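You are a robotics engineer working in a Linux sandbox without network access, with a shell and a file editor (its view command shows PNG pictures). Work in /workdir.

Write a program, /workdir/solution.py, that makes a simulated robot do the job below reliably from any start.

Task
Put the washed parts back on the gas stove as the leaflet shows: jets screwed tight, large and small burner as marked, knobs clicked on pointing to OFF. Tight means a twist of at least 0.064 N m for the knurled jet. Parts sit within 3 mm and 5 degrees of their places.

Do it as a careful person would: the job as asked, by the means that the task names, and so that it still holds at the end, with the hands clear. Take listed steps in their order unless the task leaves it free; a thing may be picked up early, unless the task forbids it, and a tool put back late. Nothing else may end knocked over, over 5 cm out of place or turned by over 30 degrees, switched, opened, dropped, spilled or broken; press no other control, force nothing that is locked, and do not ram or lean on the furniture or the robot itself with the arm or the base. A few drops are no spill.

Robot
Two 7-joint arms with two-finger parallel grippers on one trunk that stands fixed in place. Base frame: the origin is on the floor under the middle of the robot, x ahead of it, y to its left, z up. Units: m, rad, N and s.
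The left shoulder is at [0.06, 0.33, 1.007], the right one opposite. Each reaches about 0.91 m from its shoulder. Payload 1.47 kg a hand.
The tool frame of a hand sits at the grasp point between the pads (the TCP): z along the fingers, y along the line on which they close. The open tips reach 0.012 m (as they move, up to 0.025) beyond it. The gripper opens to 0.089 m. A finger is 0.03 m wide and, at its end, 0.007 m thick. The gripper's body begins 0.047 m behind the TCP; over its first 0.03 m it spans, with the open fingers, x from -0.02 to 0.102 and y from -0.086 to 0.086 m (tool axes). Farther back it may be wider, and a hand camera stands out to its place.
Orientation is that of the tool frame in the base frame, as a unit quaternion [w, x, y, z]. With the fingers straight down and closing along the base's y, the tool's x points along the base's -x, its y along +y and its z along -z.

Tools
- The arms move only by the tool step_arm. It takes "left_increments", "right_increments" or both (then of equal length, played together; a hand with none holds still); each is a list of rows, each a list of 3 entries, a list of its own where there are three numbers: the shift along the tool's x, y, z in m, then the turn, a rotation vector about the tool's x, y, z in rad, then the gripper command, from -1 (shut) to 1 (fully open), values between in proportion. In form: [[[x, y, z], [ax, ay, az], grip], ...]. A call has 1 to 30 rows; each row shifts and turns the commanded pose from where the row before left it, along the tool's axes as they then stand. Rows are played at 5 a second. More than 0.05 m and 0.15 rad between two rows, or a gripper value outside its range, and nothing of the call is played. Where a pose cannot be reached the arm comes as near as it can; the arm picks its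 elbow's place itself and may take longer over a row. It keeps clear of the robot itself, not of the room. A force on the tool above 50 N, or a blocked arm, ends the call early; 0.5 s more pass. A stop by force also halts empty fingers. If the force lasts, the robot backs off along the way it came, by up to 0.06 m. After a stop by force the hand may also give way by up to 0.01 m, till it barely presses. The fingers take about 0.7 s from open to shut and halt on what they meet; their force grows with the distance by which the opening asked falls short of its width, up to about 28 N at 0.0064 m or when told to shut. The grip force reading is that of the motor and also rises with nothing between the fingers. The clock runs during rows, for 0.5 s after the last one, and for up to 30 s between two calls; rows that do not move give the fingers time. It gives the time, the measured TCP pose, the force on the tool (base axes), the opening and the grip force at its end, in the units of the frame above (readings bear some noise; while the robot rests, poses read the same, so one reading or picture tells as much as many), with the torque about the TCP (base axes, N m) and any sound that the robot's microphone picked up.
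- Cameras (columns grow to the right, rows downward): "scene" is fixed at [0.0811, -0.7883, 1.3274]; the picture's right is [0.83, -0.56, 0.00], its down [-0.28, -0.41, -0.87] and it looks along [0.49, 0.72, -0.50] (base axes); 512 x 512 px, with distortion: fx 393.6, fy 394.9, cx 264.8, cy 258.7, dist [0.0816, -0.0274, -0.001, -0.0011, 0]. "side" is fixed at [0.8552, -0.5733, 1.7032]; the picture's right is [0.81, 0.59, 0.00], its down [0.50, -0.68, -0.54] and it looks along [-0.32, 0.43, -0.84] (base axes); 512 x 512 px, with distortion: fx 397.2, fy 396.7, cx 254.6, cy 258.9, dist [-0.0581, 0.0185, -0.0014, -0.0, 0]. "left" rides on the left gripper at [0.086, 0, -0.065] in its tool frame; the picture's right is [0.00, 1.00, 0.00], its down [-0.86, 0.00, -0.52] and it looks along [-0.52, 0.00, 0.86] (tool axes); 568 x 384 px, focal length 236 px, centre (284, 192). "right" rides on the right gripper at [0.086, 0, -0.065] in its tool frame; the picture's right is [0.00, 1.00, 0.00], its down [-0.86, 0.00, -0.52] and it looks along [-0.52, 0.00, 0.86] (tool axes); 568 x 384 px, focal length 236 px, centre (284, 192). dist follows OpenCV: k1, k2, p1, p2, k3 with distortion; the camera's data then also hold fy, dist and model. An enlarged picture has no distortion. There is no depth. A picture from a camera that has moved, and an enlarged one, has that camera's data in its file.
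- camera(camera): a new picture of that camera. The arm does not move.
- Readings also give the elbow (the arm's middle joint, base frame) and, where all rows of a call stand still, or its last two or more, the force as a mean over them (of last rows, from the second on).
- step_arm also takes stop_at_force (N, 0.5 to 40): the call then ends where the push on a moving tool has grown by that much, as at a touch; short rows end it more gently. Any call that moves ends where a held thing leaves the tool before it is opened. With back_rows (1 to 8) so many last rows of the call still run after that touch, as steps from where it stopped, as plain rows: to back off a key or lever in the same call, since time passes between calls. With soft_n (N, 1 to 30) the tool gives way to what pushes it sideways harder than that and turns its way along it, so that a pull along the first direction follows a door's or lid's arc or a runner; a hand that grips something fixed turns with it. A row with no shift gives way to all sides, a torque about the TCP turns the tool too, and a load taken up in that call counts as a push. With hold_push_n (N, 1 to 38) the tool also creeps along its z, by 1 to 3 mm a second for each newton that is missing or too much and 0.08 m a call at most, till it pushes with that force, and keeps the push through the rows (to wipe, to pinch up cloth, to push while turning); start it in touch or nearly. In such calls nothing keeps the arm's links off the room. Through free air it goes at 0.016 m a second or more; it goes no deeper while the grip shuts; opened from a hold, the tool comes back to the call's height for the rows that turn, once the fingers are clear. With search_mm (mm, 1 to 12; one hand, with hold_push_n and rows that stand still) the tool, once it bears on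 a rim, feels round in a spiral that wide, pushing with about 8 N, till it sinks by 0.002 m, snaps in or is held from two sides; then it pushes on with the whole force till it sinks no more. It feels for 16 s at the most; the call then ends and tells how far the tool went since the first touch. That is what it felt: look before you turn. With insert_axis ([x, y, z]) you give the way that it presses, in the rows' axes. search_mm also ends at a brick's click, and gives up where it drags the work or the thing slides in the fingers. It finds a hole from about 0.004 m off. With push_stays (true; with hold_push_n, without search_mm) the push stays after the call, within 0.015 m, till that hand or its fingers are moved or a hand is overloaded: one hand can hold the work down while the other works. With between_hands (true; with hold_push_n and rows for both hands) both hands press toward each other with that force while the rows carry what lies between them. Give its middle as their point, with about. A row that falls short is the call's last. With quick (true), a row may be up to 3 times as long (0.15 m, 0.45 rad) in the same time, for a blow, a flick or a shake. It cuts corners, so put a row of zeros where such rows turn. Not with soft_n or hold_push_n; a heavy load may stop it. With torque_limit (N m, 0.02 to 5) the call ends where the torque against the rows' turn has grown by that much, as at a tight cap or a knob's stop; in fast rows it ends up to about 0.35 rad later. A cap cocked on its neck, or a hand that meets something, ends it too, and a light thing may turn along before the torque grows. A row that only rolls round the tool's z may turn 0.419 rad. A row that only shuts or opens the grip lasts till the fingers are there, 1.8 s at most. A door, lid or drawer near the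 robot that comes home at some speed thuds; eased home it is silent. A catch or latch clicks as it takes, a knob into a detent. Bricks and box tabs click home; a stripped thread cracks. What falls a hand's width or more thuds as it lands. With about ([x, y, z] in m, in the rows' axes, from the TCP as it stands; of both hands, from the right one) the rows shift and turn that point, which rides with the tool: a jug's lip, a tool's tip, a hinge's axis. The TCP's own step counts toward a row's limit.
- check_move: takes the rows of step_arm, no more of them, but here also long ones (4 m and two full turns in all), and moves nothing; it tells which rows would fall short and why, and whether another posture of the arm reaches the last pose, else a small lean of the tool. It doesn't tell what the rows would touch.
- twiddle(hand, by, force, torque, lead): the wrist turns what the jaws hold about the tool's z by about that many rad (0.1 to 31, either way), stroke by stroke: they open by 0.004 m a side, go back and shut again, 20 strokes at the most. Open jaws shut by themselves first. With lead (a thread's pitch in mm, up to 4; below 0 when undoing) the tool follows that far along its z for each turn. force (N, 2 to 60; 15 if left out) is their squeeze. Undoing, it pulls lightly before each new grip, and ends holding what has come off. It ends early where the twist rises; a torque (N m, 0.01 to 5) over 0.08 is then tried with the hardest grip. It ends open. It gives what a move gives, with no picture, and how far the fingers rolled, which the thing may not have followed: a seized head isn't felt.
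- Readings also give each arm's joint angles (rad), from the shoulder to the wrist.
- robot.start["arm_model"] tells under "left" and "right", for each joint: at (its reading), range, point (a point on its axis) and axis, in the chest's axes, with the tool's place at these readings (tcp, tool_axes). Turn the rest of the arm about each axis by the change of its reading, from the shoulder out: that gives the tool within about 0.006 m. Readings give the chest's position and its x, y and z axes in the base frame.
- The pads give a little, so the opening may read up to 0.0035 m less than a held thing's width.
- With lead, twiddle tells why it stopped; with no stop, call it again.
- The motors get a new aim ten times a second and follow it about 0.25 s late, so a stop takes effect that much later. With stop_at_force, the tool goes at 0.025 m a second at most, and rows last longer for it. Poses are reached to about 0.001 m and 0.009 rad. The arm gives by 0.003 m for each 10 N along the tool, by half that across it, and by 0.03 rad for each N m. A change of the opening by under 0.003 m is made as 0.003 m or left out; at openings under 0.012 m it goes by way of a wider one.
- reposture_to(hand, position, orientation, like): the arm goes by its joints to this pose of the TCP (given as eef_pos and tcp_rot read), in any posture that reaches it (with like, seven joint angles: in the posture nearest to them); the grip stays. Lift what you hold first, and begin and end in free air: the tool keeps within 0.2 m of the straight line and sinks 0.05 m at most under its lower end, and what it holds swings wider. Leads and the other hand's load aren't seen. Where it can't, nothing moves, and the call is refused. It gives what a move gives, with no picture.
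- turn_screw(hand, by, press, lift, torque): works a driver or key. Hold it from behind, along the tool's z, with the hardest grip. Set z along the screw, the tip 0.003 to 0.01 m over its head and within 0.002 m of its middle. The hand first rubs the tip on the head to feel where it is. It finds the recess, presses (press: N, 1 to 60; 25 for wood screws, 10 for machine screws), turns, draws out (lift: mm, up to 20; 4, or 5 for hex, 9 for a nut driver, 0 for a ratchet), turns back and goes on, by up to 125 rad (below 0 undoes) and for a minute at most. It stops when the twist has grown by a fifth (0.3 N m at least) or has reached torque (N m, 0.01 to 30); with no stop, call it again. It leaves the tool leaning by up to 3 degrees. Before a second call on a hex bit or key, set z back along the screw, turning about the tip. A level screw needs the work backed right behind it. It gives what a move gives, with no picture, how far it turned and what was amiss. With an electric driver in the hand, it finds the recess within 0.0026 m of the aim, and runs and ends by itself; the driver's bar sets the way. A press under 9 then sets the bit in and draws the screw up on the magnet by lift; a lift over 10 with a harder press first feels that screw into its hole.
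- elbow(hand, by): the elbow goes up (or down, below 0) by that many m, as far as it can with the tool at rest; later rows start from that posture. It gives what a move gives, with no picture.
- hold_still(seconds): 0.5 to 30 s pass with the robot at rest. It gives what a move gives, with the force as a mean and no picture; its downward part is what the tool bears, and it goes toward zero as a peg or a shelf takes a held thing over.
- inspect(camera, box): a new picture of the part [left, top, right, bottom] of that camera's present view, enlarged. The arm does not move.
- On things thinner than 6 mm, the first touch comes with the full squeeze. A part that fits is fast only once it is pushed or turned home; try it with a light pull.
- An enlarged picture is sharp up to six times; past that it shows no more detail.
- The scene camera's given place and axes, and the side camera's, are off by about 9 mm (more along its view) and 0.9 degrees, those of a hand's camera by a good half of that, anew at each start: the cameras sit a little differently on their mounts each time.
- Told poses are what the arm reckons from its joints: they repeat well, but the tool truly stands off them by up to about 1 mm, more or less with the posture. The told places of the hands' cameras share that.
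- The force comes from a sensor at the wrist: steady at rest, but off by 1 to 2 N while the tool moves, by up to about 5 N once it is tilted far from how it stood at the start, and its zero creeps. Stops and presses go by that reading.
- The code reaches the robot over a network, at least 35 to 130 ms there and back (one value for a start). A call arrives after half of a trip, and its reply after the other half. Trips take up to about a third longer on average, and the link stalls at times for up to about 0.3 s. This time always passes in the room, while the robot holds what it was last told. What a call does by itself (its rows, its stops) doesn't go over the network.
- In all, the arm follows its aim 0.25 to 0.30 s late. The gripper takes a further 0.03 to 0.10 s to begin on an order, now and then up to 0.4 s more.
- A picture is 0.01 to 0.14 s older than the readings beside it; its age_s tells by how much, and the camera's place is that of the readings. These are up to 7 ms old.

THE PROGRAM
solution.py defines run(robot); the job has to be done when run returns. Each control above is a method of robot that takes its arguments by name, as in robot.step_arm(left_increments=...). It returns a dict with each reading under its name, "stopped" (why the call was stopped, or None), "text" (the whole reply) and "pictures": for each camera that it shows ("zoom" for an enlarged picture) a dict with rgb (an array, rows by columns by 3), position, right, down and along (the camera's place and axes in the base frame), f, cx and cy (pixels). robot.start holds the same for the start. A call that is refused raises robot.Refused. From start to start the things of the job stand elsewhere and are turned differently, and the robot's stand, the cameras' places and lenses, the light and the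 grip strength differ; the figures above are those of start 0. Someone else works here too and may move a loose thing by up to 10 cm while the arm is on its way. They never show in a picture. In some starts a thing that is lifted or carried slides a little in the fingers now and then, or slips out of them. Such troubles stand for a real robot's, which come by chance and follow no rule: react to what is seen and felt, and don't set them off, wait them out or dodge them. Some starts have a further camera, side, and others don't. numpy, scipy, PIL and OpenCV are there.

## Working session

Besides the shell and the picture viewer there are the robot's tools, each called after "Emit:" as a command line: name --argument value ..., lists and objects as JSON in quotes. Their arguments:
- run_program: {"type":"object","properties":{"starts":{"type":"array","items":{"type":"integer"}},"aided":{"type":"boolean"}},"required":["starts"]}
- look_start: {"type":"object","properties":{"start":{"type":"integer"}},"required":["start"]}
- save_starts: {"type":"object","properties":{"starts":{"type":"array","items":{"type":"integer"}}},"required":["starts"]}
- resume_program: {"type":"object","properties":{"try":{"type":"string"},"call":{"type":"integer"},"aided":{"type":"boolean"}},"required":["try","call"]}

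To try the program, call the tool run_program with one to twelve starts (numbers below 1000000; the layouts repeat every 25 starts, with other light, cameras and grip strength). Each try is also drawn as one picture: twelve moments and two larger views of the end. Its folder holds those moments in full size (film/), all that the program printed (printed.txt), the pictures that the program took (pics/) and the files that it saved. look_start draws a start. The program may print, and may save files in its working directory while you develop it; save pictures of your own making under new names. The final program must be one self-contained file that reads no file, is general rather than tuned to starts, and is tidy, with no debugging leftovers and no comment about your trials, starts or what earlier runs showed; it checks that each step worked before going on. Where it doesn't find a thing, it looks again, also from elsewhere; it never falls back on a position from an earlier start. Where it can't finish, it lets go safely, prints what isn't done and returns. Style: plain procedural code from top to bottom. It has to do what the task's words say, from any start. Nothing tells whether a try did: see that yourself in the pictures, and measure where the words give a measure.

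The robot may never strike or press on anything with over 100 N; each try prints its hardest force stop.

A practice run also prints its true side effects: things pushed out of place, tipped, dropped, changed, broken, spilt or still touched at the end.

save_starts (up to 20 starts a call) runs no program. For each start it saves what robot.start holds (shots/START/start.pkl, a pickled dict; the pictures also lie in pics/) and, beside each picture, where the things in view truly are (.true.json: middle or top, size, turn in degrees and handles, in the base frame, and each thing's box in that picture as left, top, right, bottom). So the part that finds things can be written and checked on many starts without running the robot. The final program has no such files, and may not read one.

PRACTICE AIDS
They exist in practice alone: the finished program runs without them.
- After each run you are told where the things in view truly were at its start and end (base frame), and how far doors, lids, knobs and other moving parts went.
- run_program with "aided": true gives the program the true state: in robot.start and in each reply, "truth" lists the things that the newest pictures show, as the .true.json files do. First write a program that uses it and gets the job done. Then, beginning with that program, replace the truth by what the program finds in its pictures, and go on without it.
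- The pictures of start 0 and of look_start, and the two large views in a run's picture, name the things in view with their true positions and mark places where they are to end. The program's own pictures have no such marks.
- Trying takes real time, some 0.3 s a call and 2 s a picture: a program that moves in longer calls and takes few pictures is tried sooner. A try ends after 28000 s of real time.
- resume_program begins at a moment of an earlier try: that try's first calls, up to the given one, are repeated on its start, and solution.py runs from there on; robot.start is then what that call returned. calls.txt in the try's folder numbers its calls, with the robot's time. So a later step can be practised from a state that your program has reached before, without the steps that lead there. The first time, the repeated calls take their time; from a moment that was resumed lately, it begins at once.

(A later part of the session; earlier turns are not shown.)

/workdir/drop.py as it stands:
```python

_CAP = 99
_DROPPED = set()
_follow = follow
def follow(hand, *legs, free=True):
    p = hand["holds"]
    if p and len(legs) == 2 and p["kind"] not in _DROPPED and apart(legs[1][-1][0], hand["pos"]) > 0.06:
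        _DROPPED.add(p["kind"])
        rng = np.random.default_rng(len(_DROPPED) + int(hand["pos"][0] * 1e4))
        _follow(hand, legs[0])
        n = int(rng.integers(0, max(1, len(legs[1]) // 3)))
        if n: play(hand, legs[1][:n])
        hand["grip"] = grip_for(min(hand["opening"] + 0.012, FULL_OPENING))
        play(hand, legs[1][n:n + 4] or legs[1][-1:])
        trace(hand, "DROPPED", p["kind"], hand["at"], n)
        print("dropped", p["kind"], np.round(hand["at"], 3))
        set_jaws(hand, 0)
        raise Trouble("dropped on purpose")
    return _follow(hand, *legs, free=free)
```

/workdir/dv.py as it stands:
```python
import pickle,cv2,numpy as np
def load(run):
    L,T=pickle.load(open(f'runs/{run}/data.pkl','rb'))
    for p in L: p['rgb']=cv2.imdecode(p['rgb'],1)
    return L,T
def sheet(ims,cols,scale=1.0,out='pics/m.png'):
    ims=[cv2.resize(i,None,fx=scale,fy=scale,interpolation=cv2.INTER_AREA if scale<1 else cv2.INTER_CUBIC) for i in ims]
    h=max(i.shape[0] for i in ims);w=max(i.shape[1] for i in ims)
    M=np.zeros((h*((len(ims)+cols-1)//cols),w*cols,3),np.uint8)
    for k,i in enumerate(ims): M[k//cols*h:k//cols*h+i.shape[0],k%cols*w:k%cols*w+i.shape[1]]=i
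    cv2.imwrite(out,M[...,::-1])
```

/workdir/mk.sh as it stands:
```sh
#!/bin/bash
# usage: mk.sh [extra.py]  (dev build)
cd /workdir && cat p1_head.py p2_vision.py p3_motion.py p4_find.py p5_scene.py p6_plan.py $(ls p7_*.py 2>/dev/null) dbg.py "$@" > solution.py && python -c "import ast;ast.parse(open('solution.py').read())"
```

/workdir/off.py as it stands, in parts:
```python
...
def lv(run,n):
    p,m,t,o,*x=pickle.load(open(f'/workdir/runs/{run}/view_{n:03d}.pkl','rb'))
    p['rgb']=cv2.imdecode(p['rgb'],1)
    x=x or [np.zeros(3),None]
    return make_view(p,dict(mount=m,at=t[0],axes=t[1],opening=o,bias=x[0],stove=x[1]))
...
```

Emit:
run_program --starts '[38]'

```text
start 38: the program ran to its end; ended at 1370 s after 771 calls; force stops 0; side effects: none; picture: runs/030_start38/film.png
truly, at the start (base frame, m): gas stove middle [0.729, -0.113, 0.787], turned -91.0 degrees; drip dish middle [0.599, 0.179, 0.756], turned -91.0 degrees; large burner base middle [0.781, -0.56, 0.767], turned -130.0 degrees; large flame ring middle [0.723, 0.337, 0.755], turned -151.0 degrees; large burner cap middle [0.594, -0.555, 0.756], turned -22.0 degrees; pan support middle [0.779, 0.182, 0.782], turned -91.0 degrees; drip dish middle [0.59, -0.401, 0.756], turned -91.0 degrees; small burner base middle [0.594, 0.343, 0.767], turned -99.0 degrees; small flame ring middle [0.496, -0.548, 0.752], turned 65.0 degrees; small burner cap middle [0.527, 0.317, 0.756], turned 64.0 degrees; pan support middle [0.77, -0.408, 0.782], turned -91.0 degrees; knurled jet middle [0.491, -0.032, 0.749], turned 25.0 degrees; gas knob middle [0.504, 0.02, 0.757], turned -30.0 degrees; knurled jet middle [0.577, -0.073, 0.759], turned 28.0 degrees; gas knob middle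 [0.527, -0.218, 0.761], turned 46.0 degrees
truly, at the end (base frame, m): gas stove middle [0.728, -0.112, 0.787], turned -91.0 degrees; drip dish middle [0.76, -0.021, 0.814], turned -108.0 degrees; large burner base middle [0.761, -0.021, 0.828], turned -86.0 degrees; large flame ring middle [0.761, -0.021, 0.846], turned -137.0 degrees; large burner cap middle [0.761, -0.021, 0.852], turned -23.0 degrees; pan support middle [0.759, -0.021, 0.84], turned -91.0 degrees; drip dish middle [0.757, -0.205, 0.814], turned -91.0 degrees; small burner base middle [0.757, -0.204, 0.828], turned 170.0 degrees; small flame ring middle [0.757, -0.205, 0.846], turned -11.0 degrees; small burner cap middle [0.757, -0.205, 0.852], turned 33.0 degrees; pan support middle [0.757, -0.206, 0.84], turned -1.0 degrees; knurled jet middle [0.76, -0.021, 0.825], turned 99.0 degrees; gas knob middle [0.633, -0.065, 0.821], turned -92.0 degrees; knurled jet middle [0.757, -0.205, 0.825], turned 42.0 degrees; gas knob middle [0.631, -0.157, 0.821], turned -91.0 degrees
All parts are back on the stove.
```

```bash
cd /workdir; grep -E "TROUBLE|STOPPED" runs/030_start38/log.txt; cp solution.py sol_030.py; ./mk.sh drop.py
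```

```text
(no output)
```

Emit:
run_program --starts '[1,2]'

```text
start 1: the program ran to its end; ended at 2173 s after 1439 calls; force stops 0; side effects: none; picture: runs/031_start1/film.png
truly, at the start (base frame, m): gas stove middle [0.718, -0.068, 0.787], turned -90.0 degrees; drip dish middle [0.583, 0.222, 0.756], turned -90.0 degrees; large burner base middle [0.795, -0.498, 0.767], turned -90.0 degrees; large flame ring middle [0.659, 0.363, 0.755], turned 152.0 degrees; large burner cap middle [0.607, -0.487, 0.756], turned -43.0 degrees; pan support middle [0.889, 0.258, 0.779], turned -93.0 degrees; drip dish middle [0.584, -0.358, 0.756], turned -90.0 degrees; small burner base middle [0.767, 0.384, 0.767], turned -70.0 degrees; small flame ring middle [0.721, -0.501, 0.755], turned 110.0 degrees; small burner cap middle [0.529, 0.356, 0.756], turned 129.0 degrees; pan support middle [0.764, -0.363, 0.782], turned -90.0 degrees; knurled jet middle [0.493, -0.076, 0.749], turned -101.0 degrees; gas knob middle [0.516, 0.07, 0.761], turned -96.0 degrees; knurled jet middle [0.561, 0.027, 0.759], turned 44.0 degrees; gas knob middle [0.492, -0.151, 0.757], turned -99.0 degrees
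truly, at the end (base frame, m): gas stove middle [0.717, -0.068, 0.787], turned -90.0 degrees; drip dish middle [0.61, 0.183, 0.785], turned -84.0 degrees; large burner base middle [0.795, -0.498, 0.767], turned -90.0 degrees; large flame ring middle [0.659, 0.363, 0.755], turned 152.0 degrees; large burner cap middle [0.607, -0.487, 0.756], turned -43.0 degrees; pan support middle [0.889, 0.258, 0.779], turned -93.0 degrees; drip dish middle [0.584, -0.358, 0.756], turned -90.0 degrees; small burner base middle [0.767, 0.384, 0.767], turned -70.0 degrees; small flame ring middle [0.721, -0.501, 0.755], turned 110.0 degrees; small burner cap middle [0.529, 0.356, 0.756], turned 129.0 degrees; pan support middle [0.764, -0.363, 0.782], turned -90.0 degrees; knurled jet middle [0.748, -0.16, 0.825], turned 147.0 degrees; gas knob middle [0.516, 0.07, 0.761], turned -96.0 degrees; knurled jet middle [0.747, 0.024, 0.825], turned 44.0 degrees; gas knob middle [0.492, -0.151, 0.757], turned -99.0 degrees
dropped jet [0.652 0.044 0.859]
Trying again: the jet slipped out of the fingers
Trying again: the jet is not where it was
dropped dish [0.648 0.135 0.886]
Trying again: the dish slipped out of the fingers
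Trying again: no way was found to take hold of the dish
Trying again: no way was found to take hold of the dish
Trying again: no way was found to take hold of the dish
Trying again: no way was found to take hold of the dish
Trying again: no way was found to take hold of the dish
Trying again: no way was found to take hold of the dish
Trying again: no way was found to take hold of the dish
Stopped: the dish could not be put in its place
Not done: dish on the left, dish on the right, large base on the left, small base on the right, large ring on the left, small ring on the right, large cap on the left, small cap on the right, support on the left, support on the right, knob on the left, knob on the right

start 2: the program ran to its end; ended at 2523 s after 1741 calls; force stops 0; side effects: none; picture: runs/031_start2/film.png
truly, at the start (base frame, m): gas stove middle [0.719, -0.11, 0.787], turned -90.0 degrees; drip dish middle [0.585, 0.18, 0.756], turned -90.0 degrees; large burner base middle [0.767, -0.55, 0.767], turned 73.0 degrees; large flame ring middle [0.715, 0.336, 0.755], turned -62.0 degrees; large burner cap middle [0.536, -0.557, 0.756], turned -7.0 degrees; pan support middle [0.765, 0.185, 0.782], turned -90.0 degrees; drip dish middle [0.585, -0.4, 0.756], turned -90.0 degrees; small burner base middle [0.795, 0.32, 0.767], turned -90.0 degrees; small flame ring middle [0.649, -0.528, 0.755], turned -88.0 degrees; small burner cap middle [0.59, 0.326, 0.756], turned -33.0 degrees; pan support middle [0.765, -0.405, 0.782], turned -90.0 degrees; knurled jet middle [0.537, -0.302, 0.759], turned 80.0 degrees; gas knob middle [0.516, 0.044, 0.761], turned -137.0 degrees; knurled jet middle [0.495, -0.081, 0.749], turned -4.0 degrees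; gas knob middle [0.55, -0.209, 0.761], turned 60.0 degrees; draining board middle [0.68, -0.11, 0.748], turned -90.0 degrees
truly, at the end (base frame, m): gas stove middle [0.719, -0.109, 0.787], turned -90.0 degrees; drip dish middle [0.749, -0.017, 0.814], turned -135.0 degrees; large burner base middle [0.762, -0.406, 0.773], turned 44.0 degrees; large flame ring middle [0.715, 0.336, 0.755], turned -62.0 degrees; large burner cap middle [0.536, -0.557, 0.756], turned -7.0 degrees; pan support middle [0.765, 0.185, 0.782], turned -90.0 degrees; drip dish middle [0.748, -0.202, 0.814], turned -75.0 degrees; small burner base middle [0.795, 0.32, 0.767], turned -90.0 degrees; small flame ring middle [0.649, -0.528, 0.755], turned -88.0 degrees; small burner cap middle [0.59, 0.326, 0.756], turned -33.0 degrees; pan support middle [0.766, -0.404, 0.782], turned -90.0 degrees; knurled jet middle [0.749, -0.201, 0.825], turned 110.0 degrees; gas knob middle [0.516, 0.044, 0.761], turned -137.0 degrees; knurled jet middle [0.749, -0.017, 0.825], turned -88.0 degrees; gas knob middle [0.55, -0.209, 0.761], turned 60.0 degrees
dropped jet [ 0.577 -0.049  0.863]
Trying again: the jet slipped out of the fingers
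Trying again: the jet does not get tight
dropped dish [0.595 0.092 0.887]
Trying again: the dish slipped out of the fingers
Trying again: the dish is not where it was
dropped large base [ 0.738 -0.341  0.889]
Trying again: the large base slipped out of the fingers
Trying again: the large base was not found
Trying again: the large base was not found
Trying again: the large base was not found
Trying again: the large base was not found
Trying again: the large base was not found
Trying again: the large base was not found
Trying again: the large base was not found
Stopped: the large base could not be put in its place
Not done: large base on the left, small base on the right, large ring on the left, small ring on the right, large cap on the left, small cap on the right, support on the left, support on the right, knob on the left, knob on the right
```

```bash
cd /workdir; ls -la --time-style=full-iso runs/030_start38/view_001.pkl runs/030_start38/log.txt runs/031_start1/view_001.pkl runs/031_start1/log.txt runs/031_start2/view_001.pkl runs/031_start2/log.txt; nproc; uptime; ps aux --sort=-%cpu | head -5; df -h /workdir | tail -1
```

```text
-rw-r--r-- 1 agent agent 137211 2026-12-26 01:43:47.839312641 +0000 runs/030_start38/log.txt
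-rw-r--r-- 1 agent agent 234605 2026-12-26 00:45:26.650140358 +0000 runs/030_start38/view_001.pkl
-rw-r--r-- 1 agent agent 176264 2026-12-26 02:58:40.564140801 +0000 runs/031_start1/log.txt
-rw-r--r-- 1 agent agent 220701 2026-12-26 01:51:40.859358273 +0000 runs/031_start1/view_001.pkl
-rw-r--r-- 1 agent agent 218240 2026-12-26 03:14:26.724650297 +0000 runs/031_start2/log.txt
-rw-r--r-- 1 agent agent 288376 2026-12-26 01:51:42.212615529 +0000 runs/031_start2/view_001.pkl
2
 03:18:16 up 15:48,  0 users,  load average: 0.77, 0.29, 0.19
USER       PID %CPU %MEM    VSZ   RSS TTY      STAT START   TIME COMMAND
root      3055  0.4  0.0      0     0 ?        I    Dec25   3:13 [kdamond.0]
root         1  0.4  0.3  66488 14356 ?        S<Ll Dec25   4:05 /process_api --firecracker-init --addr 0.0.0.0:2024 --max-ws-buffer-size 32768 --block-local-connections --log-vsock-port 5002 --control-vsock-port 5001 --listen-vsock-port 2024 --tcp-readiness-only --auth-required
root      8278  0.2  0.0      0     0 ?        I    03:17   0:00 [kworker/1:1-virtio_vsock]
/dev/vda        252G  8.8G   73G  11% /
```

View /workdir/runs/031_start2/film.png

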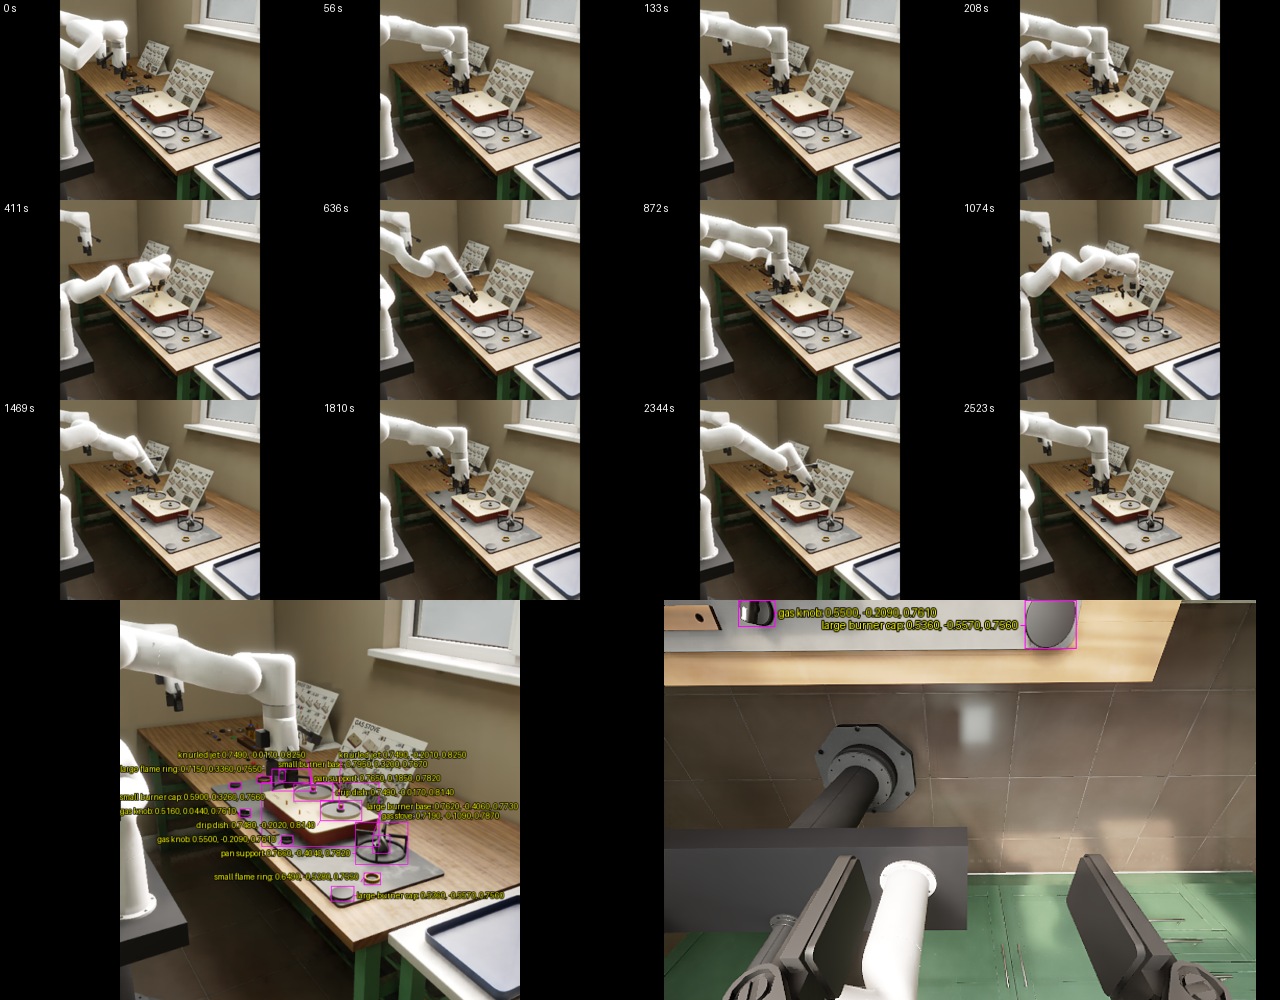

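```bash
cd /workdir; for d in runs/02[4-9]_* runs/03*; do a=$(stat -c %y $d/view_001.pkl 2>/dev/null | cut -c9-16); b=$(stat -c %y $d/log.txt | cut -c9-16); echo "$d $a $b $(ls $d/view_*.pkl | wc -l)"; done; free -m
```

```text
runs/024_start12  25 20:35 0
runs/025_start13  25 21:06 0
runs/026_start18 25 21:32 25 22:20 227
runs/026_start19 25 21:33 25 22:19 232
runs/026_start20 25 21:33 25 22:12 253
runs/026_start21 25 21:33 25 22:21 244
runs/026_start22 25 21:32 25 22:20 191
runs/026_start23 25 21:32 25 22:21 208
runs/026_start24 25 21:32 25 22:21 186
runs/026_start40 25 21:33 25 22:16 195
runs/028_start28 25 22:36 25 23:25 211
runs/028_start30 25 22:36 25 23:29 254
runs/028_start31 25 22:35 25 23:29 253
runs/028_start32 25 22:35 25 23:25 195
runs/028_start34 25 22:35 25 23:25 187
runs/028_start45 25 22:35 25 23:24 189
runs/029_start35 25 23:38 26 00:22 203
runs/029_start36 25 23:37 26 00:21 229
runs/029_start37 25 23:37 26 00:18 190
runs/029_start38 25 23:37 26 00:22 350
runs/029_start39 25 23:37 26 00:18 193
runs/029_start49 25 23:38 26 00:23 223
runs/030_start38 26 00:45 26 01:43 188
runs/031_start1 26 01:51 26 02:58 626
runs/031_start2 26 01:51 26 03:14 762
               total        used        free      shared  buff/cache   available
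Mem:            3984         413        3261          13         579        3571
Swap:              0           0           0ls: cannot access 'runs/024_start12/view_*.pkl': No such file or directory
ls: cannot access 'runs/025_start13/view_*.pkl': No such file or directory
```

```bash
cd /workdir; grep -E "^#" runs/031_start2/log.txt | grep -vE "seen|locate" | sed -E 's/\[ +/[/g; s/ +/ /g' | cut -c1-150 | awk '/DROPPED jet/{p=1} p' | head -70
```

```text
# l DROPPED jet [0.5768 -0.0486 0.8632] 0
# l !mate post[[0.7493 -0.0171 0.8081] l0.0 y0 s0.74] [0.1716 -0.3429 -0.0001] ov83
# l TROUBLE the jet slipped out of the fingers
# l plan cost 0.3 gap 8 pick h-56 t1 end h-90 t90 -> jet[[0.6237 0.0558 0.8081] l0.0 y0 s-1.00] 6.1909 3
# l !look jet[[0.4626 -0.0404 0.7473] l90.0 y-146 s0.49] ov128
# r plan cost 1.4 gap 5 pick h-56 t0 end h-30 t90 -> jet[[0.6237 0.0558 0.8081] l0.0 y0 s-1.00] 6.6729 3
# r !near jet[[0.4628 -0.0409 0.7472] l90.4 y-171 s0.50] ov130
# r !hover jet[[0.4627 -0.0405 0.7473] l90.0 y-147 s0.44] ov130
# r !hold jet[[0.4632 -0.0402 0.8152] l89.9 y-26 s0.53] moved [0.2615 -0.6842 0.0403] [0. -0.0092 0.0171] ov131
# r !hold jet[[0.624 0.0559 0.8199] l0.3 y-44 s0.58] moved [-0.471 -0.0791 -0.1929] [-0. 0.0254 0.0124] ov132
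# r !down jet[[0.6236 0.0552 0.8082] l0.4 y-45 s-1.00] [-0.1347 -0.5282 0.0527] True
# r plan cost 0.1 gap 8 pick h15 t20 end h30 t20 -> jet[[0.7493 -0.0171 0.8194] l0.0 y0 s-1.00] 2.3792 2
# r !look jet[[0.6258 0.0553 0.8077] l8.1 y1 s0.59] ov133
# r plan cost 0.1 gap 8 pick h16 t20 end h30 t20 -> jet[[0.7493 -0.0171 0.8194] l0.0 y0 s-1.00] 2.3794 2
# r !near jet[[0.625 0.0559 0.8088] l1.8 y1 s0.40] ov134
# r !hover jet[[0.6234 0.0556 0.8081] l0.0 y0 s0.44] ov134
# r !hold jet[[0.6218 0.055 0.8287] l1.2 y16 s0.43] moved [-1.3804 0.2355 0.9366] [-0.716 -1.0936 -0.2793] ov135
# r !mate post[[0.7498 -0.017 0.8081] l0.0 y0 s0.68] [0.5106 0.0712 -0. ] ov136
# r !hold jet[[0.7504 -0.0169 0.8337] l0.4 y30 s0.44] moved [-0.0097 -0.0326 0.4913] [-0.1592 0.1866 -0.0641] ov137
# r !down jet[[0.7493 -0.0174 0.8175] l0.4 y30 s-1.00] [-0.5645 -0.4082 -1.8526] True
# r !placed jet[[0.7497 -0.0168 0.8183] l0.0 y-0 s0.42] [-0.1699 0.1669 -1.0086] 0.4233 True ov139
# r strokes 60 1.277 [-0.0025 0. 0.0334] 30.0 0.5976 0.0002
# r twist False 15 [0.3 0. 0.8] [-0.08 0.16 -0.08]
# r twist False 15 [-2.6 -2.6 1.7] [0.03 0.11 -0.07]
# r twist False 15 [1. -2.2 0.9] [0.01 0.11 -0.07]
# r twist False 15 [-1.4 -1.1 0.7] [0.03 0.1 -0.08]
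# r twist False 15 [-0.3 -1.2 0.9] [0.05 0.09 -0.05]
# r twist False 15 [2.3 -0.8 0.8] [0.01 0.13 -0.1 ]
# r twist False 15 [1.2 -1. 0.9] [0.05 0.13 -0.11]
# r twist False 15 [2.1 -0.9 0.8] [0.05 0.11 -0.1 ]
# r twist False 15 [-0.1 -2.8 1.4] [0. 0.16 -0.01]
# r twist False 15 [-1. -1.2 1.6] [0. 0.13 0.02]
# r twist False 15 [0.1 -0.5 0.9] [0.03 0.12 0.05]
# r twist False 9 [1.6 1.2 1.9] [0.11 0.16 -0.06]
# r twist False 15 [-0.8 -0.5 1.2] [0.03 0.15 -0.01]
# r twist False 15 [-2.2 -2.3 1.6] [-0.04 0.17 0.03]
# r twist False 15 [-1. -1.2 1.2] [0.06 0.14 0.02]
# r twist False 15 [0.8 -1. 1.1] [0.04 0.07 0.02]
# r twist True 4 [0.8 -0.1 1.4] [0.06 0.15 -0.04]
# r tight False [0 0 0 0 0 0 0 0 0 0 0 0 0 0 0 0 1]
# r TROUBLE the jet does not get tight
# l !placed jet[[0.7496 -0.0165 0.8175] l0.0 y1 s0.46] [-0.244 0.5433 -1.8215] 0.461 True ov180
# l strokes 45 1.277 [-0.0025 0. 0.0334] 30.0 0.3378 0.0003
# l twist False 6 [0.6 0.2 -0.8] [-0.02 -0.2 -0.07]
# l twist False 11 [-2.5 -0.6 2.5] [-0.06 0. 0.11]
# l twist False 11 [-3.3 1.3 2.5] [-0.07 -0.04 0.06]
# l twist True 0 [0. 0.1 0. ] [0.04 -0.02 -0.09]
# l twist False 11 [-2.5 0.1 2. ] [0.01 0.07 0.02]
# l twist True 0 [0.5 -0.6 0.8] [0.11 -0.05 -0.04]
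# l twist False 9 [1.3 -0.1 0.3] [-0.08 -0.15 -0.01]
# l twist True 1 [0.1 -0.3 0.4] [0.01 -0.05 -0.04]
# l twist True 4 [-0.7 0.1 0.3] [0.05 -0.16 -0.05]
# l twist True 4 [-0.1 -0.6 -0.2] [0.02 -0.13 -0.06]
# l twist True 2 [0. -1.2 0.3] [0.05 -0.07 -0.07]
# l twist True 4 [-0.4 -0.1 0.1] [0.05 -0.11 -0.06]
# l twist True 4 [1.3 -0.3 -0.2] [0.07 -0.11 -0.03]
# l twist True 0 [0.5 0.2 0.5] [0.1 -0.1 -0.04]
# l tight True [0 0 0 1 0 1 0 1 1 1 1 1 1 1]
# r plan cost 0.0 gap 8 pick h-0 t0 end h15 t0 -> jet[[0.7503 -0.2001 0.8194] l0.0 y0 s-1.00] 2.3521 2
# r !look jet[[0.5387 -0.3007 0.7499] l1.7 y-0 s0.51] ov181
# r plan cost 0.0 gap 8 pick h-0 t0 end h15 t0 -> jet[[0.7503 -0.2001 0.8194] l0.0 y0 s-1.00] 2.1473 2
# r !near jet[[0.5387 -0.3012 0.75 ] l0.5 y-0 s0.50] ov182
# r !hover jet[[0.5382 -0.3008 0.7501] l0.0 y-0 s0.44] ov182
# r !hold jet[[0.5383 -0.3006 0.8069] l1.2 y-0 s0.54] moved [-0.5312 0.1005 0.7402] [0.8799 0.443 0.0001] ov183
# r !mate post[[0.75 -0.2004 0.8081] l0.0 y0 s0.59] [-0.3382 -0.253 -0. ] ov184
# r !hold jet[[0.7506 -0.1992 0.8336] l0.2 y30 s0.53] moved [0.375 0.2218 -0.0719] [0.0674 0.0083 -0.0004] ov185
# r !down jet[[0.75 -0.2009 0.819 ] l0.3 y30 s-1.00] [-0.0558 -0.4712 -0.3597] True
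# r !placed jet[[0.7498 -0.2003 0.8191] l0.0 y0 s0.38] [-0.2346 0.0578 -0.2703] 0.3802 True ov187
# r strokes 60 0.9728 [0.0013 0. 0.0322] 10.0 0.2429 0.0003
# r twist False 15 [1.8 -1.9 0.9] [-0.05 0.09 -0.08]
```

```bash
cd /workdir; for d in runs/0[12]*_start* runs/030*; do s=$(grep -hE "slipped out|does not lie" $d/printed.txt 2>/dev/null | sed 's/Trying again: //' | tr '\n' ';'); [ -n "$s" ] && echo "$d: $s"; done; grep -l "thud" runs/02*/log.txt
```

```text
runs/028_start31: the dish does not lie in the fingers as it should;
runs/020_start4/log.txt
```

```bash
cd /workdir; for d in runs/0[12]*_start* runs/030*; do s=$(cat $d/printed.txt 2>/dev/null | grep -E "Trying|Stopped" | sed 's/Trying again: //' | cut -c1-110| tr '\n' ';' | cut -c1-420); [ -n "$s" ] && echo "$d: $s"; done
```

```text
runs/014_start9: there is no room to take the jet;there is no room to take the jet;the post that the dish goes on is not seen in its place;
runs/015_start9: there is no room to take the jet;the left arm was stopped on its way;
runs/016_start9: the support is not where it was;
runs/019_start0: the jet is not where it was;the jet is not where it was;the jet is not where it was;the jet is not where it was;the jet is not where it was;the jet is not where it was;the jet is not where it was;the jet is not where it was;Stopped: the jet could not be put in its place;
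runs/019_start1: the jet is not where it was;the left arm was stopped on its way;the right arm was stopped on its way;the left arm was stopped on its way;the right arm was stopped on its way;there is no room to take the jet;the small ring was not found;the support was not found;the support was not found;the support was not found;the support was not found;the support was not found;the support was not found;the support was not found;th
runs/019_start11: the jet does not get tight;no way was found to take hold of the jet;no way was found to take hold of the jet;no way was found to take hold of the jet;no way was found to take hold of the jet;no way was found to take hold of the jet;no way was found to take hold of the jet;no way was found to take hold of the jet;no way was found to take hold of the jet;no way was found to take hold of the jet;Stopped: the jet could n
runs/019_start8: the left arm was stopped on its way;the jet does not get tight;the right arm was stopped on its way;the right arm was stopped on its way;the right arm was stopped on its way;no way was found to take hold of the jet;the jet is not where it was;no way was found to take hold of the jet;Stopped: the jet could not be put in its place;
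runs/020_start0: the dish cannot be brought to its place as it is held;
runs/020_start1: the large cap was not found;no way was found to take hold of the large cap;no way was found to take hold of the large cap;no way was found to take hold of the large cap;Stopped: the large cap could not be put in its place;
runs/020_start11: the jet is not where it was;Stopped: it found no way there; nothing moved;
runs/020_start2: the support is not where it was;the large cap was not found;the large cap was not found;the large cap was not found;Stopped: the large cap could not be put in its place;
runs/020_start3: the small cap is not where it was;the small cap is not where it was;the small cap is not where it was;the small cap is not where it was;Stopped: the small cap could not be put in its place;
runs/020_start4: the jet did not come up with the hand;the left arm was stopped on its way;the large cap was not found;the large cap was not found;Stopped: the large cap could not be put in its place;
runs/020_start6: the right arm was stopped on its way;Stopped: it found no way there; nothing moved;
runs/020_start8: the large cap was not found;the large cap was not found;the large cap was not found;the large cap was not found;Stopped: the large cap could not be put in its place;
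runs/021_start12: the right arm was stopped on its way;the right arm was stopped on its way;the right arm was stopped on its way;the right arm was stopped on its way;Stopped: the jet could not be put in its place;
runs/021_start13: Stopped: row 1 steps farther than a row can; nothing moved;
runs/021_start14: the large base is not where it was;the large base is not where it was;the large base is not where it was;the large base is not where it was;Stopped: the large base could not be put in its place;
runs/021_start15: the left arm was stopped on its way;the left arm was stopped on its way;no way was found to take hold of the knob;no way was found to take hold of the knob;Stopped: the knob could not be put in its place;
runs/026_start18: the right arm was stopped on its way;
runs/026_start19: the large base is not where it was;
runs/026_start20: the right arm was stopped on its way;the right arm was stopped on its way;there is no room to take the small cap;there is no room to take the small cap;Stopped: the small cap could not be put in its place;
runs/026_start21: there is no room to take the small cap;there is no room to take the small cap;
runs/026_start24: no way was found to take hold of the small cap;no way was found to take hold of the small cap;no way was found to take hold of the small cap;no way was found to take hold of the small cap;Stopped: the small cap could not be put in its place;
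runs/028_start28: the support is not where it was;
runs/028_start30: the small base cannot be brought to its place as it is held;the small ring is not where it was;
runs/028_start31: the dish does not lie in the fingers as it should;the support is not where it was;
runs/029_start35: the knob is not where it was;
runs/029_start36: the small ring is not where it was;
runs/029_start38: the jet is not where it was;the jet does not go down into its place;the jet does not go down into its place;the jet does not go down into its place;the jet does not go down into its place;the jet does not go down into its place;Stopped: the jet could not be put in its place;
runs/029_start49: the large ring is not where it was;
```

```bash
cd /workdir; for f in runs/02[0-9]*/log.txt; do awk -v f=$f '/^# . (plan|!hold)/{last=$0} /left the tool|leaves the tool|has left|slipped|thud/{ if ($1 ~ /^[0-9]/) {print f, substr(last,1,60); print "    ", $0} }' $f; done | sed -E 's/\[ +/[/g; s/ +/ /g; s/ err \[[^]]*\] F \[[^]]*\] T \[[^]]*\]//; s/ q \[[^]]*\] e[-0-9.]+ est [0-9.]+ \[[^]]*\]//' | cut -c1-220 | head -40
```

```text
runs/020_start4/log.txt # l !hold large ring[[0.4517 0.394 0.8158] l18.6 y13 s0.59]
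 913.4 l n29 at [0.5548 0.2794 0.8784] h-42 t1 w 0.0 stopped in row 14 (left hand): the held thing left the tool; the commanded pose is now the heard: thud
runs/020_start6/log.txt # r !hold dish[[0.487 0.2246 0.7973] l10.1 y75 s0.65] moved
 538.0 r n21 at [0.4247 0.2394 0.889 ] h75 t0 w 0.0 stopped in row 7 (right hand): the held thing left the tool; the commanded pose is now the 
runs/021_start13/log.txt # r !hold jet[[0.7601 -0.0185 0.8347] l0.3 y29 s0.45] move
 393.0 r n11 at [0.7666 -0.0225 1.003 ] h69 t33 w 0.0 stopped in row 7 (right hand): the held thing left the tool; the commanded pose is now the 
runs/021_start15/log.txt # l !hold large ring[[0.6692 0.4408 0.8064] l0.1 y15 s0.73] 
 817.6 l n21 at [0.6696 0.4407 0.8752] h14 t0 w 12.8 stopped in row 6 (left hand): the held thing left the tool; the commanded pose is now the 
runs/026_start18/log.txt # r !hold large cap[[0.4801 -0.4907 0.8059] l0.4 y-14 s0.4
 944.2 r n27 at [0.4805 -0.4904 0.8714] h-14 t-0 w 0.0 stopped in row 4 (right hand): the held thing left the tool; the commanded pose is now the 
runs/026_start20/log.txt # r !hold dish[[0.5781 0.1818 0.7963] l10.6 y90 s0.60] moved
 576.1 r n21 at [0.5194 0.1785 0.8895] h90 t-0 w 0.0 stopped in row 8 (right hand): the held thing left the tool; the commanded pose is now the 
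runs/026_start20/log.txt # r !hold dish[[0.571 0.1819 0.7973] l10.3 y90 s0.60] moved
 682.4 r n22 at [0.5097 0.1818 0.8892] h90 t0 w 0.0 stopped in row 6 (right hand): the held thing left the tool; the commanded pose is now the 
```

```bash
cd /workdir; grep -E "^#" runs/031_start1/log.txt | grep -vE "locate" | sed -E 's/\[ +/[/g; s/ +/ /g' | cut -c1-150 | awk '/DROPPED dish/{p=1} p' | grep -E "dish|TROUBLE" | head -24; echo; grep -E "^#" runs/031_start2/log.txt | sed -E 's/\[ +/[/g; s/ +/ /g' | cut -c1-150 | awk '/DROPPED large base/{p=1} p' | grep -E "large base" | head -30; cat off.py; cat dry2.py
```

```text
# l DROPPED dish [0.6478 0.1345 0.8856] 3
# l TROUBLE the dish slipped out of the fingers
# l seen dish[[0.6178 0.1737 0.7543] l16.9 y1 s0.38]
# l seen dish[[0.6078 0.1714 0.7514] l12.4 y-1 s0.44]
# r seen dish[[0.5846 -0.3568 0.749 ] l0.3 y-0 s0.67]
# l !placed dish[[0.7473 0.0252 0.8146] l22.4 y0 s0.15] [-0.1407 -0.0548 7.0231] 0.1486 False ov233
# l seen dish[[0.6143 0.1822 0.7559] l10.3 y0 s0.25]
# r TROUBLE no way was found to take hold of the dish
# r seen dish[[0.5843 -0.3584 0.7498] l0.5 y0 s0.81]
# l seen dish[[0.8841 0.2546 0.7483] l5.2 y-0 s0.24]
# l seen dish[[0.6078 0.1712 0.7514] l11.7 y-1 s0.42]
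# l seen dish[[0.6173 0.1743 0.7558] l13.4 y1 s0.35]
# l !placed dish[[0.7473 0.0251 0.8092] l0.0 y-0 s0.12] [-0.1419 -0.1625 1.6554] 0.1186 True ov295
# l seen dish[[0.6149 0.182 0.7546] l13.3 y1 s0.27]
# r TROUBLE no way was found to take hold of the dish
# r seen dish[[0.5843 -0.3583 0.7498] l0.5 y-0 s0.81]
# l seen dish[[0.884 0.2547 0.7481] l5.1 y-0 s0.24]
# l seen dish[[0.6081 0.1713 0.7511] l12.1 y-1 s0.41]
# l seen dish[[0.618 0.1749 0.7557] l9.1 y0 s0.33]
# l !placed dish[[0.7473 0.0253 0.8091] l0.0 y-0 s0.12] [-0.1288 0.0621 1.5075] 0.1182 True ov357
# l seen dish[[0.6147 0.1819 0.7546] l12.3 y1 s0.26]
# r TROUBLE no way was found to take hold of the dish
# r seen dish[[0.5845 -0.3584 0.7498] l0.5 y-0 s0.81]
# l seen dish[[0.6006 0.1756 0.7656] l14.7 y1 s0.18]

# r DROPPED large base [0.7382 -0.3411 0.8895] 4
# r TROUBLE the large base slipped out of the fingers
# r seen large base[[0.6419 -0.5153 0.7468] l13.6 y-1 s0.19]
# r seen large base[[0.7853 -0.3575 0.7575] l12.9 y0 s0.07]
# l seen large base[[0.7974 0.3312 0.7576] l22.1 y-2 s0.24]
# l seen large base[[0.7159 0.3298 0.7439] l6.1 y-0 s0.07]
# locate large base[[0.7492 -0.0163 0.8145] l5.2 y1 s0.10] large base[[0.7491 -0.0163 0.8145] l0.0 y0 s0.08]
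# locate large base[[0.7491 -0.0162 0.8147] l5.7 y-0 s0.08] large base[[0.7491 -0.0163 0.8146] l0.0 y-0 s0.08]
# l !placed large base[[0.7491 -0.0163 0.8146] l0.0 y-0 s0.08] [-0.2451 0.0273 3.5414] 0.081 False ov325
# r TROUBLE the large base was not found
# r seen large base[[0.6382 -0.5204 0.7477] l3.9 y-0 s0.18]
# r seen large base[[0.7877 -0.3481 0.7535] l13.1 y1 s0.08]
# r seen large base[[0.553 -0.2024 0.7459] l10.2 y0 s0.09]
# l seen large base[[0.791 0.1378 0.7503] l2.9 y0 s0.08]
# l seen large base[[0.797 0.3313 0.7569] l21.6 y-2 s0.23]
# l seen large base[[0.7128 0.3338 0.7383] l6.1 y-0 s0.07]
# locate large base[[0.7493 -0.0163 0.815 ] l4.9 y1 s0.11] large base[[0.7492 -0.0163 0.8149] l0.0 y0 s0.08]
# locate large base[[0.7491 -0.0163 0.8153] l2.8 y0 s0.08] large base[[0.7492 -0.0163 0.8148] l0.0 y-0 s0.08]
# l !placed large base[[0.7492 -0.0163 0.8148] l0.0 y-0 s0.08] [-0.1744 0.0073 3.7041] 0.0843 False ov395
# r TROUBLE the large base was not found
# r seen large base[[0.6365 -0.5177 0.7513] l8.8 y0 s0.19]
# r seen large base[[0.7877 -0.3597 0.752 ] l10.2 y-0 s0.07]
# l seen large base[[0.7901 0.133 0.7577] l6.3 y0 s0.08]
# l seen large base[[0.797 0.3315 0.7576] l22.5 y-2 s0.24]
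# l seen large base[[0.7162 0.329 0.7454] l6.9 y-0 s0.07]
# locate large base[[0.7494 -0.0162 0.8148] l5.0 y1 s0.10] large base[[0.7493 -0.0161 0.8148] l0.0 y0 s0.08]
# locate large base[[0.7494 -0.016 0.8148] l7.8 y-1 s0.08] large base[[0.7493 -0.0161 0.8147] l0.0 y-0 s0.08]
# l !placed large base[[0.7493 -0.0161 0.8147] l0.0 y-0 s0.08] [-0.0735 0.2053 3.6766] 0.0791 False ov464
# r TROUBLE the large base was not found
# r seen large base[[0.6443 -0.5216 0.7395] l3.7 y-0 s0.20]
import pickle,glob,sys,os
for f in 'p1_head p2_vision p3_motion p4_find p5_scene p6_plan p7_handle'.split(): exec(open('/workdir/'+f+'.py').read())
np.set_printoptions(precision=4,suppress=True,linewidth=200)
def trace(*a): pass
def lv(run,n):
    p,m,t,o,*x=pickle.load(open(f'/workdir/runs/{run}/view_{n:03d}.pkl','rb'))
    p['rgb']=cv2.imdecode(p['rgb'],1)
    x=x or [np.zeros(3),None]
    return make_view(p,dict(mount=m,at=t[0],axes=t[1],opening=o,bias=x[0],stove=x[1]))
def overlay(v,parts,scale=1.5):
    im=cv2.resize(v['picture']['rgb'],None,fx=scale,fy=scale,interpolation=cv2.INTER_CUBIC).copy()
    for part in parts:
        for p in project(v,visible_edges(part,v)[0]): cv2.circle(im,tuple(int(q) for q in np.clip((p+.5)*scale*16-8,-1e6,1e6)),14,(255,0,0),-1,cv2.LINE_AA,4)
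    return im
sys.path.insert(0,"/workdir")
from dv import sheet
# planning for one part displaced by 5..10 cm
import dry,sys
from dry import *
def trial(seed,only):
    rng=np.random.default_rng(seed)
    scene=make_scene(seed%25,rng,0);dry.SC=scene;LOG.clear()
    for h in scene['hands']:
        h.update(pos=np.array([0.42,0.45*h['side'],1.06]),rot=tool_rot(0,0));CUR['kind']='jet';play(h,[(h['pos'],h['rot'])])
    jobs=[(name if name in STOCK else size+' '+name,fixture(scene,*(('stem',stem) if name=='knob' else ('post',post)))) for name,(size,post,stem) in itertools.product(SEATS,zip(('large','small'),POSTS,STEMS))]
    pick=rng.choice([i for i,j in enumerate(jobs) if not only or family(j[0]) in only])
    for k,fx in jobs[:pick]:
        seat=seat_for(scene,k,fx);q=choose(scene,seat);q.update(pos=seat['pos'],rot=seat['rot'],seated=True,tight=True)
    k,fx=jobs[pick];seat=seat_for(scene,k,fx);p=choose(scene,seat);r=MODELS[k]['radius'];o=scene['stove']['pos']
    g=height_map(scene,0.003,[p])
    for t in range(300):
        a=rng.uniform(0,6.283);xy=(middle(p)-o)[:2]+rng.uniform(0.05,0.1)*np.array([np.cos(a),np.sin(a)])
        rot=turn(UP*rng.uniform(0,6.283))
        if k=='jet' and rng.random()<0.6: rot=rot@turn([0,np.pi/2,0])
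        ins=min(xy[0]+0.244,0.106-xy[0],0.485-abs(xy[1]));z=0.75
        if ins<-r: z=0.74
        elif ins<0:
            if k=='jet' or r>0.04: continue
            d=np.array([-1,0,0]) if ins==xy[0]+0.244 else np.array([1,0,0]) if ins==0.106-xy[0] else np.array([0,np.sign(xy[1]),0])
            rot=turn(np.cross(UP,d)*np.arcsin(min(0.010/(r-ins),0.56)))@rot;z=0.74
        if xy[0]+o[0]<0.37: continue
        q=resting(k,np.r_[xy+o[:2],z],rot)
        pts=in_stove_frame(scene,placed(q,MODELS[k]['cloud']));H=g['heights'][tuple(cells(pts).T)]
        if (H[H>MAT+1e-4].size==0): break
    else: return
    p.update(q);CUR.update(kind=k,n=0,cost=0)
    others=[x for x in scene['parts'] if x is not p and x['kind']==k and not x['seated']]
    desc='%s at %s lean %.0f axis %.0f yaw %.0f stove %s'%(k,in_stove_frame(scene,middle(p)),lean(p['rot']),np.degrees(np.arctan2(p['rot'][1,2],p['rot'][0,2])),np.degrees(np.arctan2(p['rot'][1,0],p['rot'][0,0])),o[:2])
    ch=dry.choose;dry.choose=lambda sc,seat:[x for x in sc['parts'] if x['kind']==k and not x['seated'] and not any(x is y for y in others)][0]
    try:
        for i in range(6):
            if done(scene,k,fx): break
            advance(scene,k,fx)
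        else: raise Trouble('loops')
        print(seed,'ok',k,CUR['n'],round(CUR['cost'],1),desc if CUR['cost']>12 else '',list(dict.fromkeys(LOG))[:1] or '',flush=True)
    except Trouble as e: print(seed,'FAIL',desc,e,flush=True)
    dry.choose=ch
for seed in (eval(sys.argv[1]) if sys.argv[2]=="l" else range(int(sys.argv[1]),int(sys.argv[2]))): trial(seed,sys.argv[3].split(',') if len(sys.argv)>3 else None)
```

```bash
cd /workdir; cat > t9.py <<'E'
from off import *
import sys
def near(run,lo,hi,pt,wide):
    out=[]
    for n in range(lo,hi):
        p=pickle.load(open(f'/workdir/runs/{run}/view_{n:03d}.pkl','rb'))[0]
        d=np.array([p['right'],p['down'],p['along']])@(pt-np.array(p['position']))
        u=d[:2]/d[2]*p['f']+[p['cx'],p['cy']]
        if d[2]>0 and abs(u[0]-284)<200 and abs(u[1]-192)<130: out.append((n,int(p['f']),np.round(np.array(p['position']),2).tolist()))
    return out
print(near('031_start1',190,300,np.array([0.61,0.183,0.785]),0))
print(near('031_start2',270,400,np.array([0.762,-0.406,0.773]),0))
E
python t9.py; grep -n "def sheet" -A12 dv.py
```

```text
[(192, 1410, [0.5, 0.29, 1.12]), (195, 1410, [0.5, 0.29, 1.12]), (197, 754, [0.65, 0.29, 1.12]), (200, 1415, [0.65, 0.29, 1.12]), (211, 666, [0.65, 0.05, 1.12]), (212, 466, [0.5, 0.05, 1.12]), (214, 1276, [0.5, 0.05, 1.12]), (240, 466, [0.55, 0.17, 1.07]), (241, 676, [0.55, 0.17, 1.07]), (279, 466, [0.5, 0.05, 1.12]), (283, 661, [0.65, 0.05, 1.12]), (290, 754, [0.65, 0.29, 1.12]), (292, 464, [0.5, 0.29, 1.12]), (293, 724, [0.5, 0.29, 1.12])]
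[(276, 250, [0.78, -0.09, 0.94]), (277, 298, [0.78, -0.09, 0.92]), (289, 463, [0.65, -0.47, 1.12]), (290, 635, [0.65, -0.47, 1.12]), (291, 463, [0.78, -0.47, 1.12]), (292, 1415, [0.78, -0.47, 1.12]), (294, 1410, [0.78, -0.47, 1.12]), (295, 1410, [0.78, -0.47, 1.12]), (296, 1410, [0.78, -0.47, 1.12]), (298, 1415, [0.78, -0.47, 1.12]), (344, 460, [0.68, -0.35, 1.07]), (356, 462, [0.65, -0.47, 1.12]), (357, 632, [0.65, -0.47, 1.12]), (359, 463, [0.78, -0.47, 1.12]), (360, 1410, [0.78, -0.47, 1.12]), (361, 1410, [0.78, -0.47, 1.12]), (362, 1415, [0.78, -0.47, 1.12]), (364, 1410, [0.78, -0.47, 1.12]), (366, 1410, [0.78, -0.47, 1.12])]
6:def sheet(ims,cols,scale=1.0,out='pics/m.png'):
7-    ims=[cv2.resize(i,None,fx=scale,fy=scale,interpolation=cv2.INTER_AREA if scale<1 else cv2.INTER_CUBIC) for i in ims]
8-    h=max(i.shape[0] for i in ims);w=max(i.shape[1] for i in ims)
9-    M=np.zeros((h*((len(ims)+cols-1)//cols),w*cols,3),np.uint8)
10-    for k,i in enumerate(ims): M[k//cols*h:k//cols*h+i.shape[0],k%cols*w:k%cols*w+i.shape[1]]=i
11-    cv2.imwrite(out,M[...,::-1])
```

```bash
cd /workdir; python - <<'E'
from off import *
sheet([lv('031_start1',n)['picture']['rgb'] for n in (197,292)]+[lv('031_start2',n)['picture']['rgb'] for n in (291,344)],2)
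E
```

```text
(no output)
```

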